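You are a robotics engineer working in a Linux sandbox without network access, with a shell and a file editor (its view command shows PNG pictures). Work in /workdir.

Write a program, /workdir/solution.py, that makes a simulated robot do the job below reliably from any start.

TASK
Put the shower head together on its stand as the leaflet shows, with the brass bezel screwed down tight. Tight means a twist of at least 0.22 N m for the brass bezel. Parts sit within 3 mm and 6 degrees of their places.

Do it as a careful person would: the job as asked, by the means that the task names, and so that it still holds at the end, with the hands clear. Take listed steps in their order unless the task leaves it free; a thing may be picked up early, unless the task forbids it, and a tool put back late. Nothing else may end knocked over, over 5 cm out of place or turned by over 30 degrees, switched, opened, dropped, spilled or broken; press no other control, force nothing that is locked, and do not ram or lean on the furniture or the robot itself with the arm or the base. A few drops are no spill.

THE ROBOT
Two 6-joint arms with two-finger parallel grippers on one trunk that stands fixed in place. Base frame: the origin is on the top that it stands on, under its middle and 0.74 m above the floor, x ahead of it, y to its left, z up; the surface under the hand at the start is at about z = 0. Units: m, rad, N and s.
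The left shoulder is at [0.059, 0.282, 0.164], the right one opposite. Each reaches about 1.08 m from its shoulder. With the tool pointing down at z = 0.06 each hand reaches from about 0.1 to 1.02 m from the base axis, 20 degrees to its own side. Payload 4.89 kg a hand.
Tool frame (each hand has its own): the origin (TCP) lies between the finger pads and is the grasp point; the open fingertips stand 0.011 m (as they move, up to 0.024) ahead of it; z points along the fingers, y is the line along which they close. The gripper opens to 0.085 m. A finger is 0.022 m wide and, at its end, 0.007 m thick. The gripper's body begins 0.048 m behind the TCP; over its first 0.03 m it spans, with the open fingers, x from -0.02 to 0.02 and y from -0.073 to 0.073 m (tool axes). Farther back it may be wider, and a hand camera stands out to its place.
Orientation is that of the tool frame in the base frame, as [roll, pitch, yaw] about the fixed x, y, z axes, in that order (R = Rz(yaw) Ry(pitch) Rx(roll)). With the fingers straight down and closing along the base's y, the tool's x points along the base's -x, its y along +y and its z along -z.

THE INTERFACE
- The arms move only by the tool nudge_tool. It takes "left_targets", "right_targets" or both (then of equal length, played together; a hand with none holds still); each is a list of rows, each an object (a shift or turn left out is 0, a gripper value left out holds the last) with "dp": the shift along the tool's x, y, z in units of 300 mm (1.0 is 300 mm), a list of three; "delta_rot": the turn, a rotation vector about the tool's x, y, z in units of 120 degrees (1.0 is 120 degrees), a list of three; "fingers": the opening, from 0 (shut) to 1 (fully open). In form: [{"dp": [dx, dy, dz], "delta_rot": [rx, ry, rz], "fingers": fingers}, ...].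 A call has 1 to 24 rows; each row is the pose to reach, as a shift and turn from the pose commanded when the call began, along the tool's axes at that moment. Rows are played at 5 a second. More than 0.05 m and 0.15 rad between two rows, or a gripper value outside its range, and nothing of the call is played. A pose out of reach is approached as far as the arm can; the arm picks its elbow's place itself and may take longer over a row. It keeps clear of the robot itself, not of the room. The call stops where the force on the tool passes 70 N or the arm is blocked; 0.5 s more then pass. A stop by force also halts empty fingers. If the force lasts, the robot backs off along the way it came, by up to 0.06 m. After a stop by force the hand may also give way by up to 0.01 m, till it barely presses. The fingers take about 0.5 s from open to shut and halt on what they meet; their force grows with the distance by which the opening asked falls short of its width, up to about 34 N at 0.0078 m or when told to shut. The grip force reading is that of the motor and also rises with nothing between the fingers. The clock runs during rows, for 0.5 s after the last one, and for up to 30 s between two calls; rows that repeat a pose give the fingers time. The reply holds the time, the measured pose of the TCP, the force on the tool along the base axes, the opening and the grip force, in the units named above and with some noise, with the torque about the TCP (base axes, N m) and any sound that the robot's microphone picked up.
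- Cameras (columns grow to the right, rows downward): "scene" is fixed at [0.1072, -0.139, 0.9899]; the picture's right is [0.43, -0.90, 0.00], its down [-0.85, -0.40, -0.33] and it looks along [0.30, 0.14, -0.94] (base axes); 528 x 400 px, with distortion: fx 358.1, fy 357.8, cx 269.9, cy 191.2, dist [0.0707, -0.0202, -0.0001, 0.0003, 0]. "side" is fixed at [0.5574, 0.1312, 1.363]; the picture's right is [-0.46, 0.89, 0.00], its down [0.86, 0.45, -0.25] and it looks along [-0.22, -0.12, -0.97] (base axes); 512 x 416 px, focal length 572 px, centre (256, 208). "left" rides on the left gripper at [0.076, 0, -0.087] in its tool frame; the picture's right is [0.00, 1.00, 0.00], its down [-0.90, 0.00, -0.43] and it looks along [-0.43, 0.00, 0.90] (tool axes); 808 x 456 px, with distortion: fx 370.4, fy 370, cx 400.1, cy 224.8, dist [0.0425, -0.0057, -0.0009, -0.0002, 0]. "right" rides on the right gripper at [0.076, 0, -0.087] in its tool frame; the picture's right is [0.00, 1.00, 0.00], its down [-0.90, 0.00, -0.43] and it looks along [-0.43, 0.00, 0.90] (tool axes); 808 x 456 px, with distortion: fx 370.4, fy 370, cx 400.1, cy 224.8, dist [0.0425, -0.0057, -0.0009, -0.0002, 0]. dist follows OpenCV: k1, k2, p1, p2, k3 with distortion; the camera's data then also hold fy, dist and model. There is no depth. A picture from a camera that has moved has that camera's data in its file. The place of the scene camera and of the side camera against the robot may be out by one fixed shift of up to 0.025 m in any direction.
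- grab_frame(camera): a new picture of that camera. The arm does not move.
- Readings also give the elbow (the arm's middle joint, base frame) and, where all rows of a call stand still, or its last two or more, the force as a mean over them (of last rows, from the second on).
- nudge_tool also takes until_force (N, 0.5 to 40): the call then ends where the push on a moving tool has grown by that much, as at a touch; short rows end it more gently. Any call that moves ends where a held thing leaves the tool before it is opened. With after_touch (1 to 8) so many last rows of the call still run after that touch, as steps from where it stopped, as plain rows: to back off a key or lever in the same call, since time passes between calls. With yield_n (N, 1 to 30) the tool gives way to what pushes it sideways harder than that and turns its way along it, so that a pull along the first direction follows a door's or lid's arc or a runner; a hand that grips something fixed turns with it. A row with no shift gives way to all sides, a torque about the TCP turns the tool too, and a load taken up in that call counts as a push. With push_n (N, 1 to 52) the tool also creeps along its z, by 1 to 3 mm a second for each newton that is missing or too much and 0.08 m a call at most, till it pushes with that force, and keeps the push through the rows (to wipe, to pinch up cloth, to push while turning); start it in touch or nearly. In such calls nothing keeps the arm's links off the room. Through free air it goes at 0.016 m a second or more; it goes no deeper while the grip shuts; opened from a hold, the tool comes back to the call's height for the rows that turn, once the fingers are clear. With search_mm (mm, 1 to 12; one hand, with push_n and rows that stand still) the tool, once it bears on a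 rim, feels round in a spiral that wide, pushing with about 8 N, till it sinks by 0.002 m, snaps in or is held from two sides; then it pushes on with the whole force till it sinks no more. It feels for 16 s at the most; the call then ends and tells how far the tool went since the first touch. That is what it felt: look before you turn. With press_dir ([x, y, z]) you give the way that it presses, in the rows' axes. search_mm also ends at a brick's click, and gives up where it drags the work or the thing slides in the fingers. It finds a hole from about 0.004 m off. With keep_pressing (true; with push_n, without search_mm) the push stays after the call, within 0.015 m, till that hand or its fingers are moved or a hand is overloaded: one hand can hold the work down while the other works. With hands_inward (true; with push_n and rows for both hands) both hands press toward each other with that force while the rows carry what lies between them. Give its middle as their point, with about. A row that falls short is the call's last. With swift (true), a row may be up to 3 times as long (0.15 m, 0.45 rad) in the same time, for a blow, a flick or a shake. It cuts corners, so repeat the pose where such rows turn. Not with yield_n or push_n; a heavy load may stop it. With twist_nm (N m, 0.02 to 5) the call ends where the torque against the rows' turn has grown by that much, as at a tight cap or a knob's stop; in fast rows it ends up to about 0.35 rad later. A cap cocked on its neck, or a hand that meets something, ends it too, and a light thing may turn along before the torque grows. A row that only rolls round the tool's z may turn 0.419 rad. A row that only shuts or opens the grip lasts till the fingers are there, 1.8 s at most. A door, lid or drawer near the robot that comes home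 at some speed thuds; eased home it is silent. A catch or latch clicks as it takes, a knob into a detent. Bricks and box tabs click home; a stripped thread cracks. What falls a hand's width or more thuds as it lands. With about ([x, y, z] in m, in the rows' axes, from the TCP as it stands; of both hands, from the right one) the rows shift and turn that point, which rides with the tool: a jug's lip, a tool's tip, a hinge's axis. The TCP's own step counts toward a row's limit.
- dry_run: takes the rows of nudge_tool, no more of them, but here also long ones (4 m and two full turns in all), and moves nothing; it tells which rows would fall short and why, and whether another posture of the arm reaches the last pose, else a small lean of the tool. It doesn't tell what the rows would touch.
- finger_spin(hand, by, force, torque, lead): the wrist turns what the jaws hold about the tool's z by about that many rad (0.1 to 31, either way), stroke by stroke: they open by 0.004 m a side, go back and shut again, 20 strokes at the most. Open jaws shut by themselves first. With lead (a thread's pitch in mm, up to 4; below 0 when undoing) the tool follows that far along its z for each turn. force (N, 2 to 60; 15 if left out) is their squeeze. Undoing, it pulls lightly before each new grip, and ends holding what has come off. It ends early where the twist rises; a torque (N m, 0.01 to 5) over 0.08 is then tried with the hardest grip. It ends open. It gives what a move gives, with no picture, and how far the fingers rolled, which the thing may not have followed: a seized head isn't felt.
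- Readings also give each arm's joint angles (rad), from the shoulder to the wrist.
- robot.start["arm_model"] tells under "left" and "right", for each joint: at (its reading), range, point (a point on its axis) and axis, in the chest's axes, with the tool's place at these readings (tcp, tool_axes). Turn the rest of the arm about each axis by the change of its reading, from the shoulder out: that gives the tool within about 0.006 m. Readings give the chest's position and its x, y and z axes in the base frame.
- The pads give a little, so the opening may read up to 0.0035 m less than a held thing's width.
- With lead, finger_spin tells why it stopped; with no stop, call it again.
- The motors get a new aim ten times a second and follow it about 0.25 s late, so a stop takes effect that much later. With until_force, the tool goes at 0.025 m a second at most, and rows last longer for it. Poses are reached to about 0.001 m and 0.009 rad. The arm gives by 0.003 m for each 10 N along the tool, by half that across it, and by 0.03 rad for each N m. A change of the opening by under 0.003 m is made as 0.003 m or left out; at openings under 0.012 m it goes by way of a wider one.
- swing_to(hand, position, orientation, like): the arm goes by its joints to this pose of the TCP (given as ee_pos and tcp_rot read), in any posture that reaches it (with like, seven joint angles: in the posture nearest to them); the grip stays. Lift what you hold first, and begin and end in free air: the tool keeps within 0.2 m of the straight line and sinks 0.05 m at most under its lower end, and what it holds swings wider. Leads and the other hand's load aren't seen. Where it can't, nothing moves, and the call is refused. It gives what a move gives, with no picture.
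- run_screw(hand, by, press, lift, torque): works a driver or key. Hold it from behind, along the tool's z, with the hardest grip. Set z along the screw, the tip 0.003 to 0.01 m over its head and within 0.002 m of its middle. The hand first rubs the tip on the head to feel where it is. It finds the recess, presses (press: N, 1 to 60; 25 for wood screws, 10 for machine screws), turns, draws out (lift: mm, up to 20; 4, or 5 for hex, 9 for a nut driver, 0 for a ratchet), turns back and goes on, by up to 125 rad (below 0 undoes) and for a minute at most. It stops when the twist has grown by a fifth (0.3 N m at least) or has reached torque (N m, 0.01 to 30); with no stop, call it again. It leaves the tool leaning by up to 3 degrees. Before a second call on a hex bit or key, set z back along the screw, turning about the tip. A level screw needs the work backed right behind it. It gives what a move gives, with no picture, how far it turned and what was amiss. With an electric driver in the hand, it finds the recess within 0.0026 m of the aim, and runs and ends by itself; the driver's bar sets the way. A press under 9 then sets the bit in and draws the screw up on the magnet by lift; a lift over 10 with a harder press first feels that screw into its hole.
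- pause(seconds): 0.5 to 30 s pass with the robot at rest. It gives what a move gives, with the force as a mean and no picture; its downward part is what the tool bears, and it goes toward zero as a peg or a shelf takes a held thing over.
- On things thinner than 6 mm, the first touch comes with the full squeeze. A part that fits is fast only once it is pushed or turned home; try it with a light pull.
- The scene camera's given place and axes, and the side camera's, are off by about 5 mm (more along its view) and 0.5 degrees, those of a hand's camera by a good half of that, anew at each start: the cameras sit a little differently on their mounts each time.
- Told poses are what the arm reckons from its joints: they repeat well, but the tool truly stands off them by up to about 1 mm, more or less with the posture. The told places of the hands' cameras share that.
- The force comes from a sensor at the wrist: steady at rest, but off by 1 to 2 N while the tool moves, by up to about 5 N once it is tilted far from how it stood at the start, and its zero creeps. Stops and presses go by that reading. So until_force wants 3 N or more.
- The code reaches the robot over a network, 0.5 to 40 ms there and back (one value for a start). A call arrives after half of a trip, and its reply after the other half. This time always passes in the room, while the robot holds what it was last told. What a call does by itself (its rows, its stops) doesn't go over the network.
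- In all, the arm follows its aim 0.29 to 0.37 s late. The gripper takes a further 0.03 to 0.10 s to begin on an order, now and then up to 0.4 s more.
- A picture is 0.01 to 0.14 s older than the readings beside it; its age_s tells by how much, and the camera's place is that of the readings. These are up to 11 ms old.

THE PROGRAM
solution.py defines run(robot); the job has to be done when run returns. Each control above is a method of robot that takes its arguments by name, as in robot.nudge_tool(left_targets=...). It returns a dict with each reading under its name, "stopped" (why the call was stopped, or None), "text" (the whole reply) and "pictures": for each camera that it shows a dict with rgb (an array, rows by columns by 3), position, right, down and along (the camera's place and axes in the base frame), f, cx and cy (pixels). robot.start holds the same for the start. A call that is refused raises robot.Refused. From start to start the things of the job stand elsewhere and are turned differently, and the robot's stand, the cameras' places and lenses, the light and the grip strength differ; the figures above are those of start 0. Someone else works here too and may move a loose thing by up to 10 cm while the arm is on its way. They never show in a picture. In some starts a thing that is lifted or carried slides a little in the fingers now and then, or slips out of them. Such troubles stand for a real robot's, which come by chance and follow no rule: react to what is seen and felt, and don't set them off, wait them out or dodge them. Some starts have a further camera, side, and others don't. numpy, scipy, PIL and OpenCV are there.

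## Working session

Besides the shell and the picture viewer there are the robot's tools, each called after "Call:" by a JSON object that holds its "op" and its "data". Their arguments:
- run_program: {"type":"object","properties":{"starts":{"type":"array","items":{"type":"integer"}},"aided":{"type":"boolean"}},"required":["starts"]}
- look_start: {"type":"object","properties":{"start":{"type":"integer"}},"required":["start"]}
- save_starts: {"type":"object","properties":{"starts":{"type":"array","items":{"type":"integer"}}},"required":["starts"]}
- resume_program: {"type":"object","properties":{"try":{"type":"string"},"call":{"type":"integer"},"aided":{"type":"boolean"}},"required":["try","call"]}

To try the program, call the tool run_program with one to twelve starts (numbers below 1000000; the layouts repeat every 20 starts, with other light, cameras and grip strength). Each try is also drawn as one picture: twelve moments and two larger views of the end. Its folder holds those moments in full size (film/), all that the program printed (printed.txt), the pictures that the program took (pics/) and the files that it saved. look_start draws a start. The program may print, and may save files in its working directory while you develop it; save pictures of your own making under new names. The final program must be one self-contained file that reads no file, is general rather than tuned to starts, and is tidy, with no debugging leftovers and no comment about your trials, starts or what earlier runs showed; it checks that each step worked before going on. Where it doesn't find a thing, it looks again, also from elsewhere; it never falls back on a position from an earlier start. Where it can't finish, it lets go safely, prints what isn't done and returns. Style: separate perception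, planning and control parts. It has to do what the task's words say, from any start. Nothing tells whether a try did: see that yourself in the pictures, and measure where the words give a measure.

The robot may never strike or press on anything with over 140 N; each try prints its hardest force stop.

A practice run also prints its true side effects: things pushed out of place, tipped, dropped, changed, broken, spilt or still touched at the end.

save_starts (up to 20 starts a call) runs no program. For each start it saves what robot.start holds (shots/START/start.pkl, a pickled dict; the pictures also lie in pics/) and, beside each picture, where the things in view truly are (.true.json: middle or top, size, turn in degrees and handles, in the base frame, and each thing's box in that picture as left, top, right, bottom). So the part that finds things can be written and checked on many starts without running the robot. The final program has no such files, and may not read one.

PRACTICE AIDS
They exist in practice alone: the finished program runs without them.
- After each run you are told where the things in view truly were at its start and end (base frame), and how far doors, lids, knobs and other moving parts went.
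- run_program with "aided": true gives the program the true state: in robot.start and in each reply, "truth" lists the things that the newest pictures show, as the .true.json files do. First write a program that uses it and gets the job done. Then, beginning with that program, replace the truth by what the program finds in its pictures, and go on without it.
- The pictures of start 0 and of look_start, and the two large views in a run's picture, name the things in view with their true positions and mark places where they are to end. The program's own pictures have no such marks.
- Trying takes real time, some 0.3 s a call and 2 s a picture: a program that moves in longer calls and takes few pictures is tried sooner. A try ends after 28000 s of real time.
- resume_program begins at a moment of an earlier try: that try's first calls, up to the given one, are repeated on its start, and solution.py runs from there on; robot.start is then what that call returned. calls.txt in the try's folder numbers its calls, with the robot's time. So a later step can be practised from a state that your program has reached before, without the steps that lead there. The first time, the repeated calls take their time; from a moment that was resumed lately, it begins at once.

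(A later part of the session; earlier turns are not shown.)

View /tmp/m0.png

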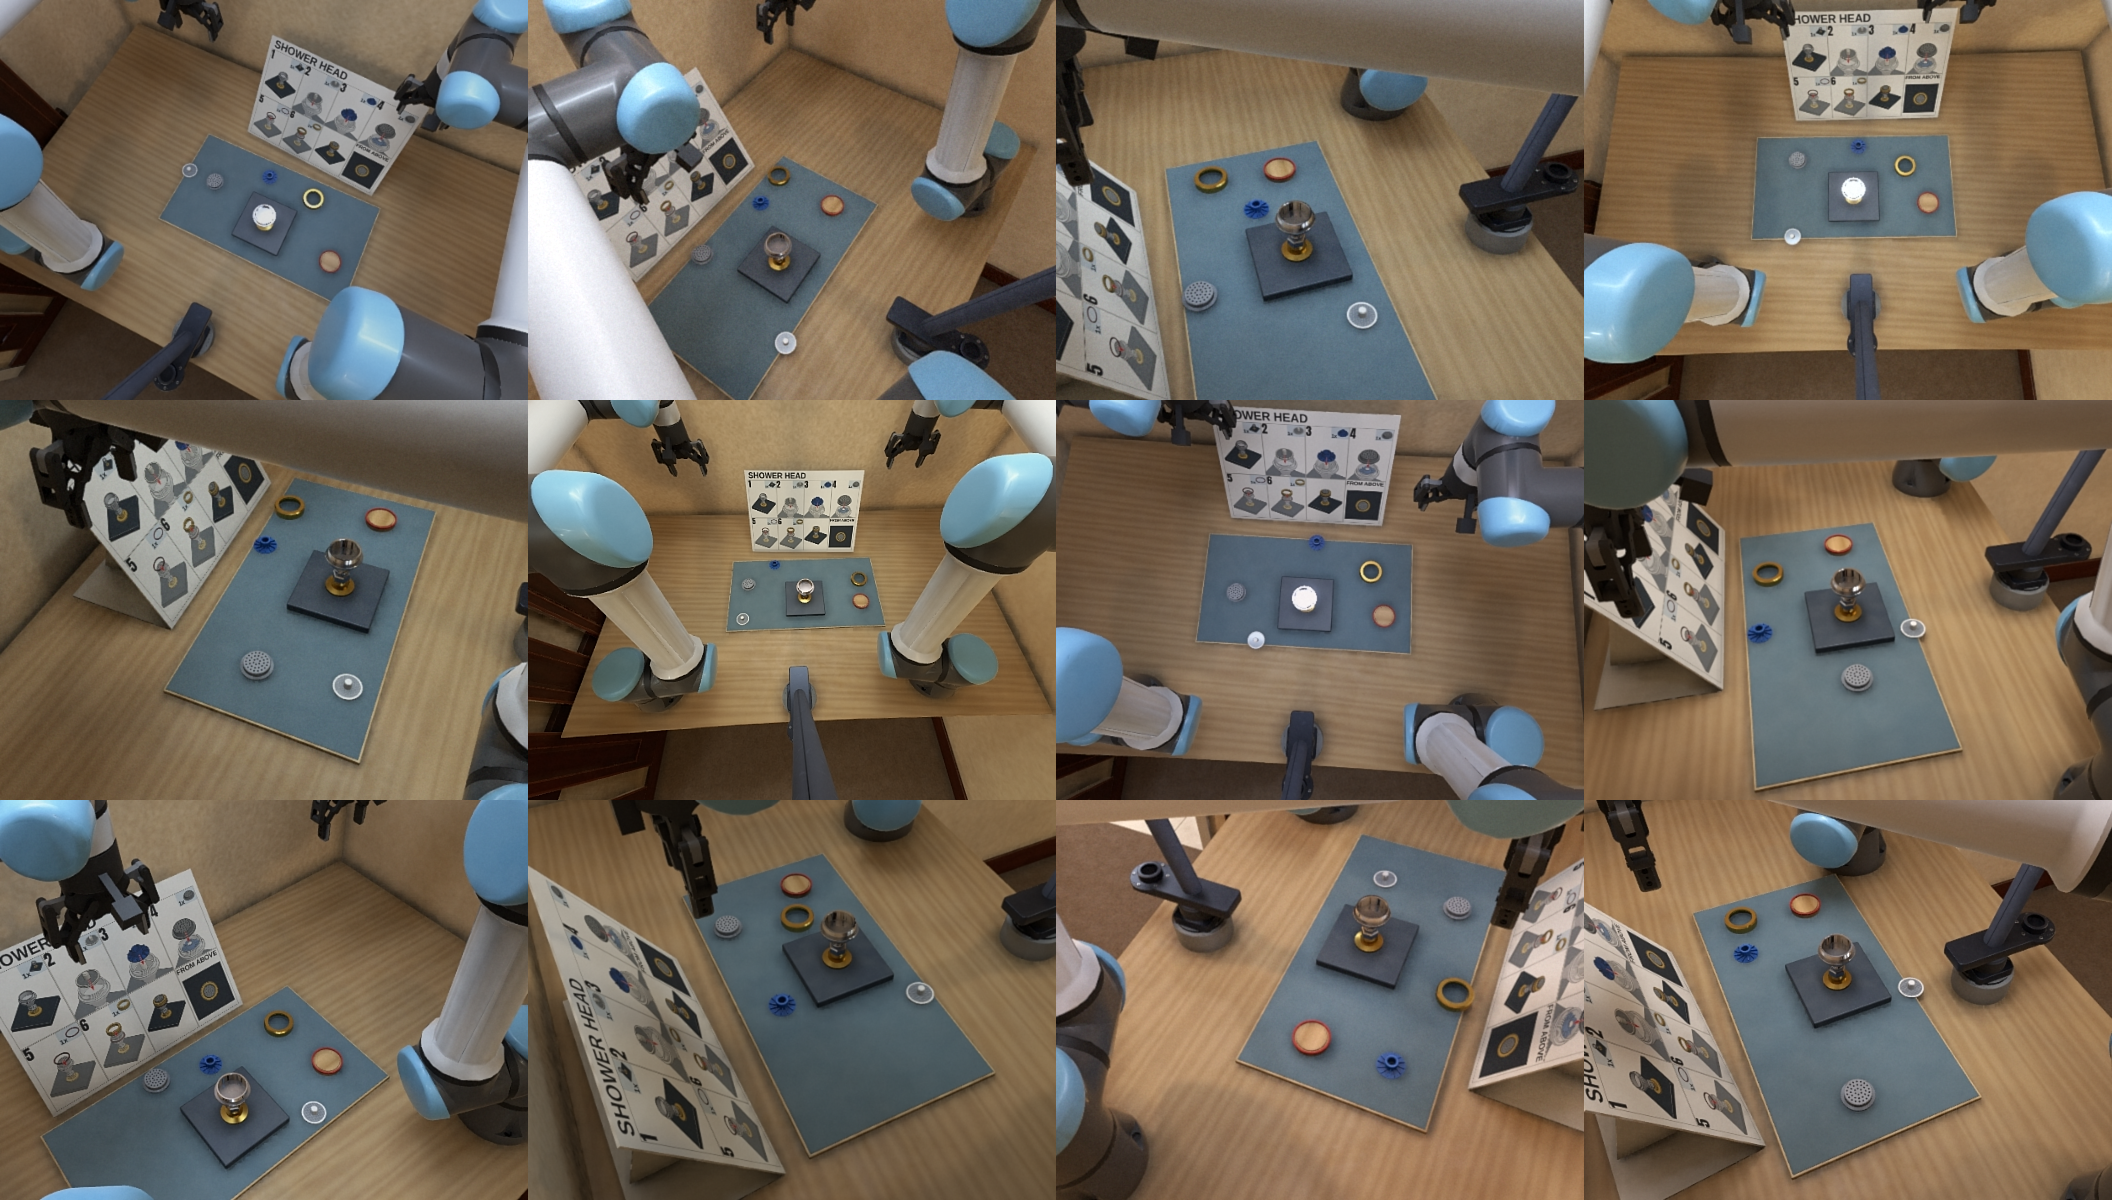

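View /tmp/m1.png

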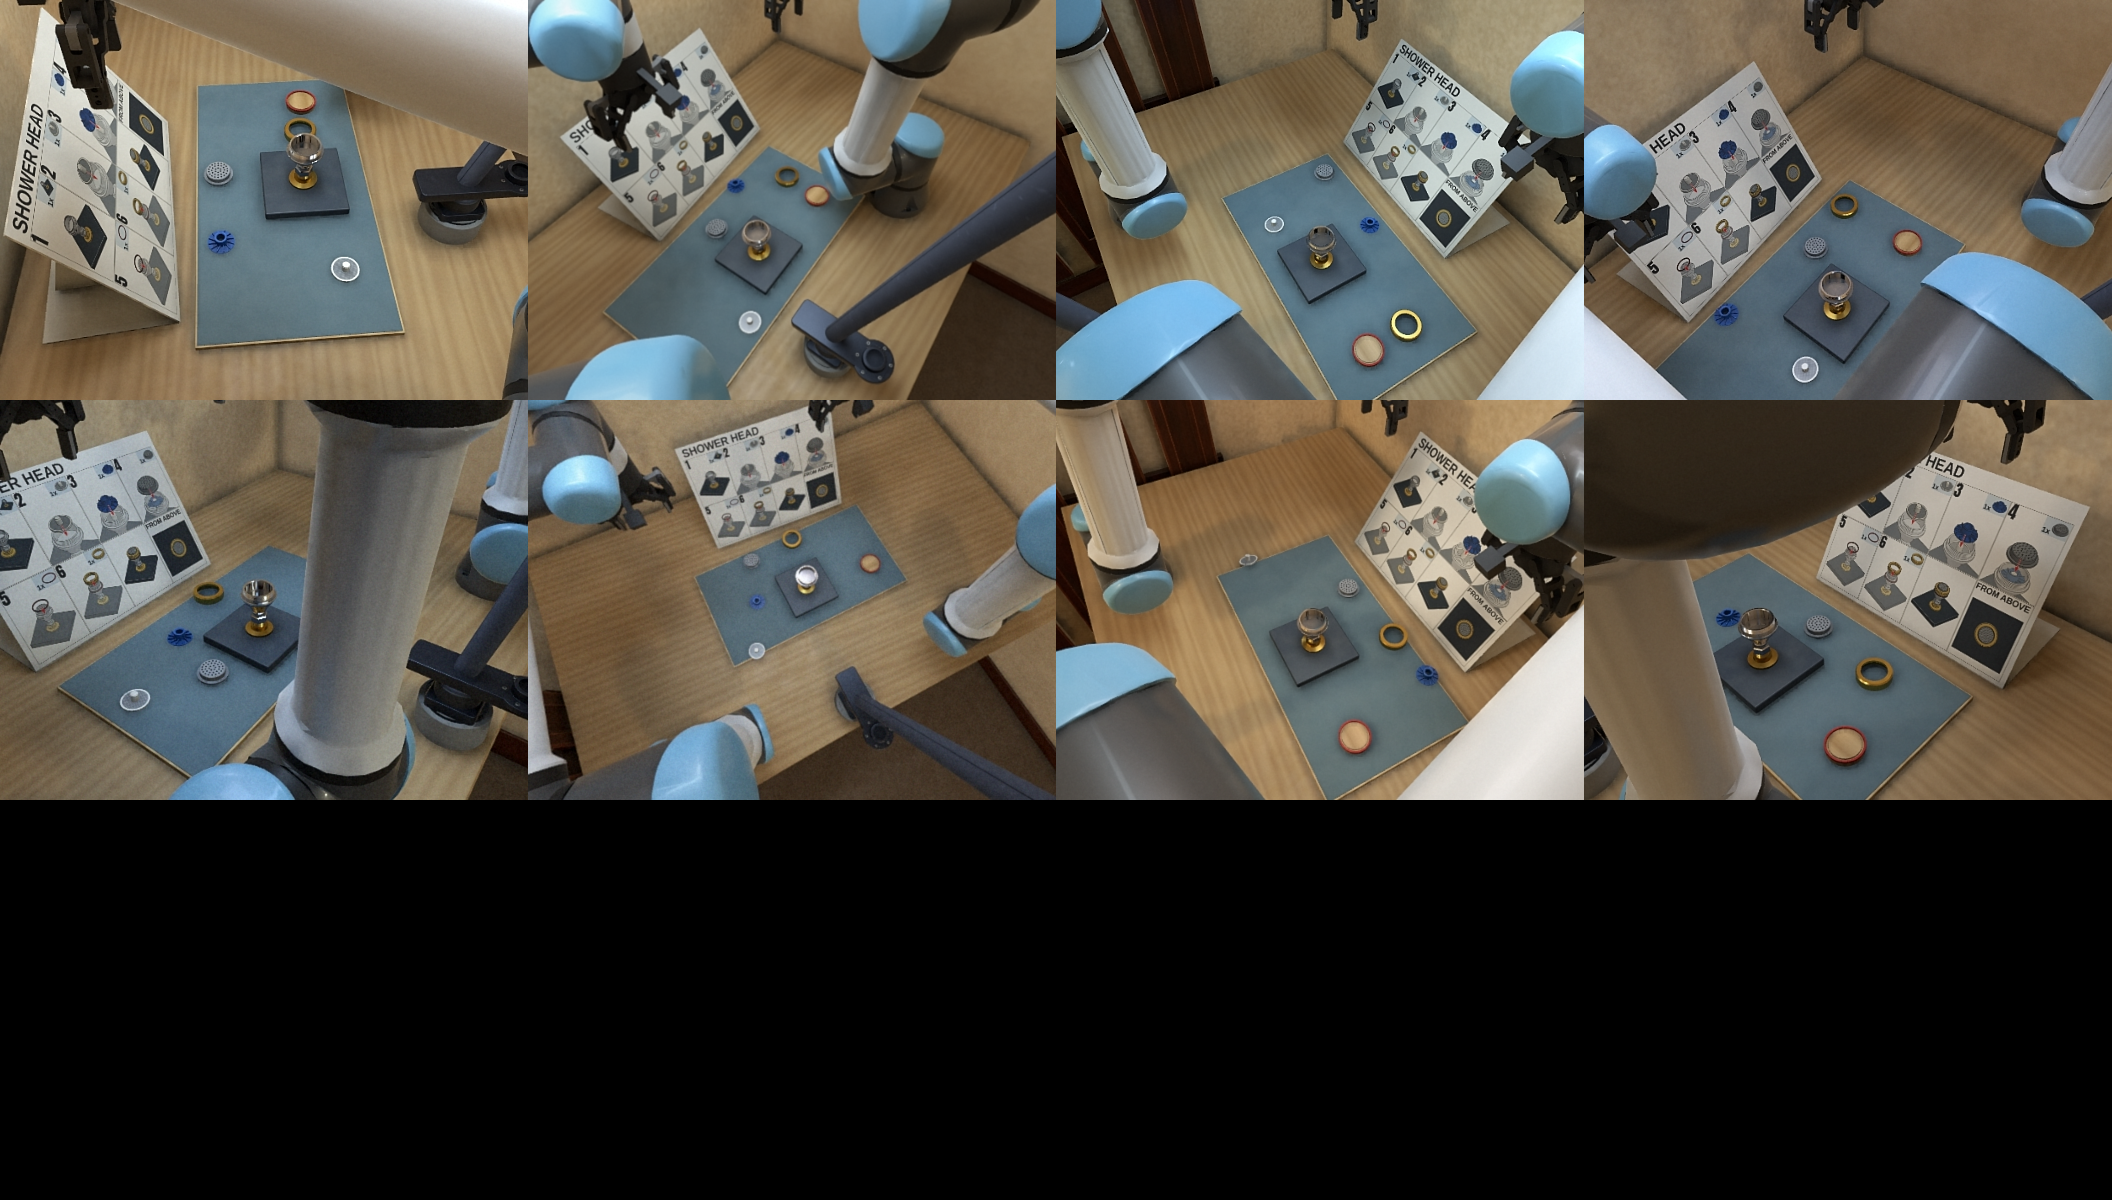

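```bash
mkdir -p /workdir/dev; cd /workdir; cat > dev/lib0.py <<'E'
import numpy as np, cv2, pickle, json
from scipy.spatial.transform import Rotation as Rot
np.set_printoptions(precision=4,suppress=True,linewidth=200)
DOWN=np.diag([-1.,1.,-1.])
def Rz(a): return Rot.from_euler('z',a).as_matrix()
def Ry(a): return Rot.from_euler('y',a).as_matrix()
def Rx(a): return Rot.from_euler('x',a).as_matrix()
def down(yaw=0): return Rz(yaw)@DOWN
class Arm:
    def __init__(s,robot,side):
        s.r=robot; s.side=side; s.last=robot.start; s.n=0
    @property
    def p(s): return np.array(s.last[s.side+'_ee_pos'])
    @property
    def R(s): return Rot.from_euler('xyz',s.last[s.side+'_tcp_rot']).as_matrix()
    def get(s,k): return np.array(s.last[s.side+'_'+k])
    def rows(s,rows,**kw):
        s.last=s.r.nudge_tool(**{s.side+'_targets':rows},**kw); return s.last
    def move(s,p,R=None,step=0.04,astep=0.14,fingers=None,**kw):
        for _ in range(4):
            R0=s.R; Rt=R0 if R is None else R
            d=R0.T@(np.array(p)-s.p); w=Rot.from_matrix(R0.T@Rt).as_rotvec()
            n=max(1,int(np.ceil(max(np.linalg.norm(d)/step,np.linalg.norm(w)/astep))))
            rows=[]
            for i in range(1,min(n,24)+1):
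                row={'dp':list(d*i/n/0.3),'delta_rot':list(w*i/n/np.radians(120))}
                if fingers is not None: row['fingers']=fingers
                rows.append(row)
            s.rows(rows,**kw)
            if n<=24 or s.last['stopped']: break
        return s.last
    def grip(s,w): return s.rows([{'fingers':float(np.clip(w/0.085,0,1))}])
    def snap(s,name,cam=None):
        r=s.r.grab_frame(camera=cam or s.side)
        pic=r['pictures'][cam or s.side]
        d=dict(pic); d['tcp']=s.p; d['R']=s.R; d['truth']=r.get('truth'); d['opening']=s.get('opening')
        pickle.dump(d,open(name+'.pkl','wb'))
        cv2.imwrite(name+'.png',pic['rgb'][...,::-1])
        return d
    def show(s,tag=''):
        print(tag,'t',s.last['clock'],'p',s.p,'rpy',s.get('tcp_rot'),'F',s.get('wrist_force'),'T',s.get('wrist_torque'),'open',s.get('opening'),'gf',s.get('gripper_force'),'stop',s.last['stopped'])
E
cat > dev/e1.py <<'E'
def run(robot):
    T={t['name']:t for t in robot.start['truth']}
    print(T)
    L=Arm(robot,'left'); R=Arm(robot,'right')
    lf=np.array(T['shower head leaflet']['centre'])
    sh=np.array(T['shower head shell']['centre'])
    R.move([0.55,-0.42,0.40],down()); R.show()
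    L.move([L.p[0],L.p[1],0.40],down()); L.show()
    print(L.last['text']); print(L.last.keys(), L.last['pictures'].keys())
    for i,dy in enumerate([0.1,-0.1]):
        L.move([lf[0]-0.12,lf[1]+dy,0.27],Ry(-0.5)@down()); L.show(); L.snap(f'leaf{i}')
        L.move([lf[0]-0.17,lf[1]+dy,0.17],Ry(-0.5)@down()); L.show(); L.snap(f'leafb{i}')
    L.move([sh[0],sh[1],0.3],down()); L.show(); L.snap('over')
    L.move([sh[0],sh[1],0.15],down()); L.show(); L.snap('shell0')
    L.move([sh[0]+0.05,sh[1],0.14],down()); L.show(); L.snap('shell1')
    L.move([sh[0]-0.04,sh[1],0.12],Ry(-0.7)@down()); L.show(); L.snap('shell2')
    L.move([sh[0]-0.04,sh[1],0.2],down());
    for k in ['filter screen','nozzle plate','swirl insert','brass bezel','sealing ring']:
        c=T[k]['centre']
        A=L if c[1]>0 else R
        if A is R: L.move([0.45,0.4,0.3],down())
        A.move([c[0],c[1],0.2],down()); A.move([c[0],c[1],0.05],down()); A.show(); A.snap(k.split()[0]+'0')
        A.move([c[0]-0.02,c[1],0.05],Ry(-0.5)@down()); A.show(); A.snap(k.split()[0]+'1')
        A.move([c[0],c[1],0.2],down())
E
cat dev/lib0.py dev/e1.py > solution.py
```

```text
(no output)
```

Call:
{"op": "run_program", "data": {"starts": [4], "aided": true}}

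```text
start 4: the program ran to its end; ended at 56 s after 52 calls; force stops 0; side effects: none; picture: runs/002_start4/film.png
truly, at the start (base frame, m): filter screen middle [0.268, 0.19, 0.019], turned 76.0 degrees; swirl insert middle [0.496, -0.047, 0.018], turned 43.0 degrees; nozzle plate middle [0.406, 0.207, 0.018], turned -21.0 degrees; sealing ring middle [0.315, -0.19, 0.021], turned -90.0 degrees; brass bezel middle [0.49, -0.159, 0.018], turned 122.0 degrees; shower head leaflet middle [0.657, -0.024, 0.133], turned -91.0 degrees; shower head shell middle [0.335, 0.015, 0.062], turned -90.0 degrees; shower head board middle [0.37, 0.015, 0.011], turned -90.0 degrees
truly, at the end (base frame, m): filter screen middle [0.268, 0.19, 0.019], turned 76.0 degrees; swirl insert middle [0.496, -0.047, 0.018], turned 43.0 degrees; nozzle plate middle [0.406, 0.207, 0.018], turned -21.0 degrees; sealing ring middle [0.315, -0.19, 0.021], turned -90.0 degrees; brass bezel middle [0.49, -0.159, 0.018], turned 122.0 degrees; shower head shell middle [0.335, 0.015, 0.062], turned -90.0 degrees; shower head board middle [0.37, 0.015, 0.011], turned -90.0 degrees; shower head leaflet middle [0.657, -0.024, 0.133], turned -91.0 degrees
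ning', 'right_gripper_force', 'right_joint angles', 'right_elbow', "left joints allow a turn about the tool's z of", 'chest position', 'chest axes', 'truth', 'pictures']) dict_keys([])
 t 5.0 p [0.5371 0.0766 0.2702] rpy [3.136 0.502 3.14 ] F [0.9 0.  0.7] T [ 0.01  0.21 -0.03] open 0.0851 gf 0.2 stop None
 t 6.4 p [0.4859 0.076  0.1701] rpy [-3.14   0.496 -3.141] F [1.5 0.7 1.1] T [-0.05  0.31 -0.08] open 0.0851 gf 0.1 stop None
 t 8.3 p [ 0.5366 -0.1246  0.2701] rpy [ 3.14   0.494 -3.141] F [1.4 1.1 1.4] T [-0.12  0.3  -0.12] open 0.0851 gf 0.2 stop None
 t 9.7 p [ 0.4879 -0.124   0.1695] rpy [3.14  0.504 3.14 ] F [0.7 0.1 1. ] T [ 0.02  0.19 -0.03] open 0.0851 gf 0.1 stop None
 t 11.8 p [0.3343 0.0164 0.2993] rpy [-3.131  0.004  3.138] F [ 0.8 -0.9  0.1] T [ 0.16  0.14 -0.02] open 0.0851 gf 0.1 stop None
 t 13.3 p [0.3356 0.0155 0.1494] rpy [ 3.134  0.002 -3.137] F [ 1.1 -0.1 -0.4] T [0.02 0.16 0.  ] open 0.0851 gf 0.1 stop None
 t 14.4 p [0.3858 0.0152 0.1398] rpy [-3.138 -0.005  3.138] F [ 0.8  0.3 -0.3] T [-0.04  0.12  0.  ] open 0.0851 gf 0.0 stop None
 t 16.3 p [0.2939 0.0149 0.1199] rpy [-3.14   0.703  3.14 ] F [1.5 0.2 1.2] T [ 0.01  0.34 -0.07] open 0.0851 gf 0.0 stop None
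 t 21.5 p [0.268  0.1908 0.0504] rpy [-3.14   0.002  3.142] F [1.  0.  0.5] T [0.01 0.14 0.  ] open 0.0851 gf 0.0 stop None
 t 23.0 p [0.2547 0.1894 0.0496] rpy [ 3.14   0.347 -3.142] F [1.3 0.  0.5] T [ 0.02  0.21 -0.03] open 0.0851 gf 0.0 stop None
 t 27.5 p [0.4056 0.206  0.05  ] rpy [-3.14  -0.003 -3.14 ] F [0.3 0.2 0.3] T [-0.03  0.05 -0.01] open 0.0851 gf 0.1 stop None
 t 29.0 p [0.3862 0.2075 0.0503] rpy [-3.138  0.502 -3.14 ] F [1.6 0.5 0.4] T [-0.03  0.26 -0.08] open 0.0851 gf 0.0 stop None
 t 38.5 p [ 0.4962 -0.0481  0.0503] rpy [-3.141  0.     3.141] F [-1.2  0.3  0.3] T [-0.03 -0.17  0.01] open 0.0851 gf 0.0 stop None
 t 40.0 p [ 0.476  -0.0462  0.0506] rpy [3.142 0.499 3.14 ] F [-0.7 -1.2 -0.6] T [ 0.2  -0.11  0.08] open 0.0851 gf 0.1 stop None
 t 45.0 p [ 0.4893 -0.159   0.0498] rpy [-3.138 -0.002 -3.14 ] F [-1.   0.2 -0.2] T [-0.04 -0.14  0.02] open 0.0851 gf 0.2 stop None
 t 46.5 p [ 0.4704 -0.1592  0.0504] rpy [ 3.14   0.499 -3.14 ] F [-1.6 -1.4 -0.7] T [ 0.23 -0.21  0.1 ] open 0.0851 gf 0.2 stop None
 t 52.0 p [ 0.3145 -0.1902  0.0499] rpy [-3.142  0.    -3.138] F [-0.1 -0.2 -0.5] T [ 0.02 -0.02  0.01] open 0.0851 gf 0.1 stop None
 t 53.5 p [ 0.2968 -0.1898  0.0506] rpy [3.14  0.456 3.137] F [-0.9 -1.4 -1.4] T [ 0.23 -0.18  0.1 ] open 0.0851 gf 0.1 stop None
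```

```bash
cd /workdir; ls -R runs | head -90; head -c 3500 runs/002_start4/printed.txt; cat runs/002_start4/calls.txt | head -20
```

```text
runs:
002_start4

runs/002_start4:
brass0.pkl
brass0.png
brass1.pkl
brass1.png
calls.txt
film
film.png
filter0.pkl
filter0.png
filter1.pkl
filter1.png
leaf0.pkl
leaf0.png
leaf1.pkl
leaf1.png
leafb0.pkl
leafb0.png
leafb1.pkl
leafb1.png
nozzle0.pkl
nozzle0.png
nozzle1.pkl
nozzle1.png
over.pkl
over.png
pics
printed.txt
sealing0.pkl
sealing0.png
sealing1.pkl
sealing1.png
shell0.pkl
shell0.png
shell1.pkl
shell1.png
shell2.pkl
shell2.png
solution.py
swirl0.pkl
swirl0.png
swirl1.pkl
swirl1.png

runs/002_start4/film:
00_0s.png
01_6s.png
02_12s.png
03_18s.png
04_24s.png
05_31s.png
06_31s.png
07_37s.png
08_42s.png
09_48s.png
10_54s.png
11_56s.png

runs/002_start4/pics:
000_left.json
000_left.png
000_right.json
000_right.png
000_scene.json
000_scene.png
000_side.json
000_side.png
004_left.json
004_left.png
007_left.json
007_left.png
009_left.json
009_left.png
011_left.json
011_left.png
014_left.json
014_left.png
016_left.json
016_left.png
018_left.json
018_left.png
020_left.json
020_left.png
025_left.json
025_left.png
027_left.json
027_left.png
{'filter screen': {'name': 'filter screen', 'centre': [0.268, 0.19, 0.019], 'size': [0.044, 0.044, 0.017], 'yaw': 76.0, 'tilt': 0, 'foot_top_z': [0.01, 0.027]}, 'swirl insert': {'name': 'swirl insert', 'centre': [0.496, -0.047, 0.018], 'size': [0.044, 0.044, 0.016], 'yaw': 43.0, 'tilt': 0, 'foot_top_z': [0.01, 0.026]}, 'nozzle plate': {'name': 'nozzle plate', 'centre': [0.406, 0.207, 0.018], 'size': [0.051, 0.051, 0.015], 'yaw': -21.0, 'tilt': 0, 'foot_top_z': [0.01, 0.025]}, 'sealing ring': {'name': 'sealing ring', 'centre': [0.315, -0.19, 0.021], 'size': [0.059, 0.059, 0.004], 'yaw': -90.0, 'tilt':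 0, 'foot_top_z': [0.019, 0.023]}, 'brass bezel': {'name': 'brass bezel', 'centre': [0.49, -0.159, 0.018], 'size': [0.06, 0.06, 0.015], 'yaw': 122.0, 'tilt': 0, 'foot_top_z': [0.01, 0.025]}, 'shower head leaflet': {'name': 'shower head leaflet', 'centre': [0.657, -0.024, 0.133], 'size': [0.42, 0.193, 0.265], 'yaw': -91.0, 'tilt': 0, 'foot_top_z': [0.0, 0.265]}, 'shower head shell': {'name': 'shower head shell', 'centre': [0.335, 0.015, 0.062], 'size': [0.14, 0.14, 0.104], 'yaw': -90.0, 'tilt': 0, 'foot_top_z': [0.01, 0.114]}, 'shower head board': {'name': 'shower head board', 'centre': [0.37, 0.015, 0.011], 'size': [0.56, 0.3, 0.021], 'yaw': -90.0, 'tilt': 0, 'foot_top_z': [0.0, 0.021]}}
 t 2.1 p [ 0.5496 -0.4204  0.4   ] rpy [ 3.138  0.001 -3.142] F [-1.3 -0.2 -0.5] T [ 0.02 -0.17 -0.01] open 0.0851 gf 0.0 stop None
 t 3.1 p [0.5644 0.2521 0.4   ] rpy [-3.14   0.002  3.142] F [ 0.2 -1.4  0.1] T [0.21 0.02 0.  ] open 0.0851 gf 0.2 stop None
clock: 3.1
left_ee_pos: [0.5644, 0.2521, 0.4]
left_tcp_rot: [-3.14, 0.002, 3.142]
left_wrist_force: [0.2, -1.4, 0.1]
left_wrist_torque: [0.21, 0.02, 0.0]
left_opening: 0.0851
left_gripper_force: 0.2
left_joint angles: [0.066, 0.061, 0.0, 1.374, 1.435, 1.569, 0.066]
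left_elbow: [0.0849, 0.4109, 0.588]
right_ee_pos: [0.5496, -0.42, 0.3998]
right_tcp_rot: [-3.141, 0.0, 3.141]
right_wrist_force: [-1.5, -0.3, -0.5]
right_wrist_torque: [0.05, -0.2, 0.0]
right_opening: 0.0851
right_gripper_force: 0.1
right_joint angles: [-0.278, -0.04, 0.0, 1.477, 1.435, 1.571, -0.276]
right_elbow: [0.045, -0.409, 0.5891]
left joints allow a turn about the tool's z of: [2.967, -2.967]
chest position: [0.0001, 0.0001, 0.164]
chest axes: [[1.0, 0.0, 0.0], [0.0, 1.0, 0.0], [0.0, 0.0, 1.0]]
dict_keys(['stopped', 'text', 'clock', 'left_ee_pos', 'left_tcp_rot', 'left_wrist_force', 'left_wrist_torque', 'left_opening', 'left_gripper_force', 'left_joint angles', 'left_elbow', 'right_ee_pos', 'right_tcp_rot', 'right_wrist_force', 'right_wrist_torque', 'right_opening', 'right_gripper_force', 'right_joint angles', 'right_elbow', "left joints allow a turn about the tool's z of", 'chest position', 'chest axes', 'truth', 'pictures']) dict_keys([])
 t 5.0 p [0.5371 0.0766 0.2702] rpy [3.136 0.502 3.14 ] F [0.9 0.  0.7] T [ 0.01  0.21 -0.03] open 0.0851 gf 0.2 stop None
 t 6.4 p [0.4859 0.076  0.1701] rpy [-3.14   0.496 -3.141] F [1.5 0.7 1.1] T [-0.05  0.31 -0.08] open 0.0851 gf 0.1 stop None
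 t 8.3 p [ 0.5366 -0.1246  0.2701] rpy [ 3.14   0.494 -3.141] F [1.4 1.1 1.4] T [-0.12  0.3  -0.12] open 0.0851 gf 0.2 stop None
 t 9.7 p [ 0.4879 -0.124   0.1695] rpy [3.14  0.504 3.14 ] F [0.7 0.1 1. ] T [ 0.02  0.19 -0.03] open 0.0851 gf 0.1 stop None
 t 11.8 p [0.3343 0.0164 0.2993] rpy [-3.131  0.004  3.138] F [ 0.8 -0.9  0.1] T [ 0.16  0.14 -0.02] open 0.0851 gf 0.1 stop None
 t 13.3 p [0.3356 0.0155 0.1494] rpy [ 3.134  0.002 -3.137] F [ 1.1 -0.1 -01 2.1 s nudge_tool
2 3.1 s nudge_tool
3 5.0 s nudge_tool
4 5.0 s grab_frame
5 6.4 s nudge_tool
6 6.4 s grab_frame
7 8.3 s nudge_tool
8 8.3 s grab_frame
9 9.7 s nudge_tool
10 9.7 s grab_frame
11 11.8 s nudge_tool
12 11.8 s grab_frame
13 13.3 s nudge_tool
14 13.3 s grab_frame
15 14.4 s nudge_tool
16 14.4 s grab_frame
17 16.3 s nudge_tool
18 16.3 s grab_frame
19 18.2 s nudge_tool
20 20.0 s nudge_tool
```

```bash
cd /workdir; cat > dev/mont.py <<'E'
import sys,cv2,numpy as np
def mont(files,out,cols=2,crop=None,scale=1,rot=False,label=True):
    ims=[]
    for f in files:
        im=cv2.imread(f) if isinstance(f,str) else f
        if crop: im=im[crop[1]:crop[3],crop[0]:crop[2]]
        if rot: im=im[::-1,::-1]
        im=cv2.resize(im,None,fx=scale,fy=scale,interpolation=cv2.INTER_CUBIC if scale>=1 else cv2.INTER_AREA)
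        if label and isinstance(f,str): cv2.putText(im,'/'.join(f.split('/')[-2:])[:-4],(4,14),0,0.45,(0,255,255),1)
        ims.append(im)
    h=max(i.shape[0] for i in ims); w=max(i.shape[1] for i in ims)
    ims=[cv2.copyMakeBorder(i,0,h-i.shape[0],0,w-i.shape[1],0) for i in ims]
    while len(ims)%cols: ims.append(np.zeros_like(ims[0]))
    cv2.imwrite(out,np.vstack([np.hstack(ims[i:i+cols]) for i in range(0,len(ims),cols)]))
if __name__=='__main__':
    import argparse
    a=argparse.ArgumentParser(); a.add_argument('files',nargs='+'); a.add_argument('-o',default='/tmp/m.png'); a.add_argument('-c',type=int,default=2); a.add_argument('-s',type=float,default=1); a.add_argument('--crop',type=int,nargs=4); a.add_argument('-r',action='store_true')
    a=a.parse_args(); mont(a.files,a.o,a.c,a.crop,a.s,a.r)
E
D=runs/002_start4; python3 dev/mont.py $D/leaf0.png $D/leaf1.png $D/leafb0.png $D/leafb1.png -r -s 1.2 -o /tmp/m0.png; python3 dev/mont.py $D/over.png $D/shell[012].png -s 1.2 -o /tmp/m1.png;  python3 dev/mont.py $D/{filter,nozzle,swirl,brass,sealing}0.png $D/{filter,nozzle,swirl,brass,sealing}1.png -c 4 --crop 280 80 520 330 -s 2 -o /tmp/m2.png
```

```text
(no output)
```

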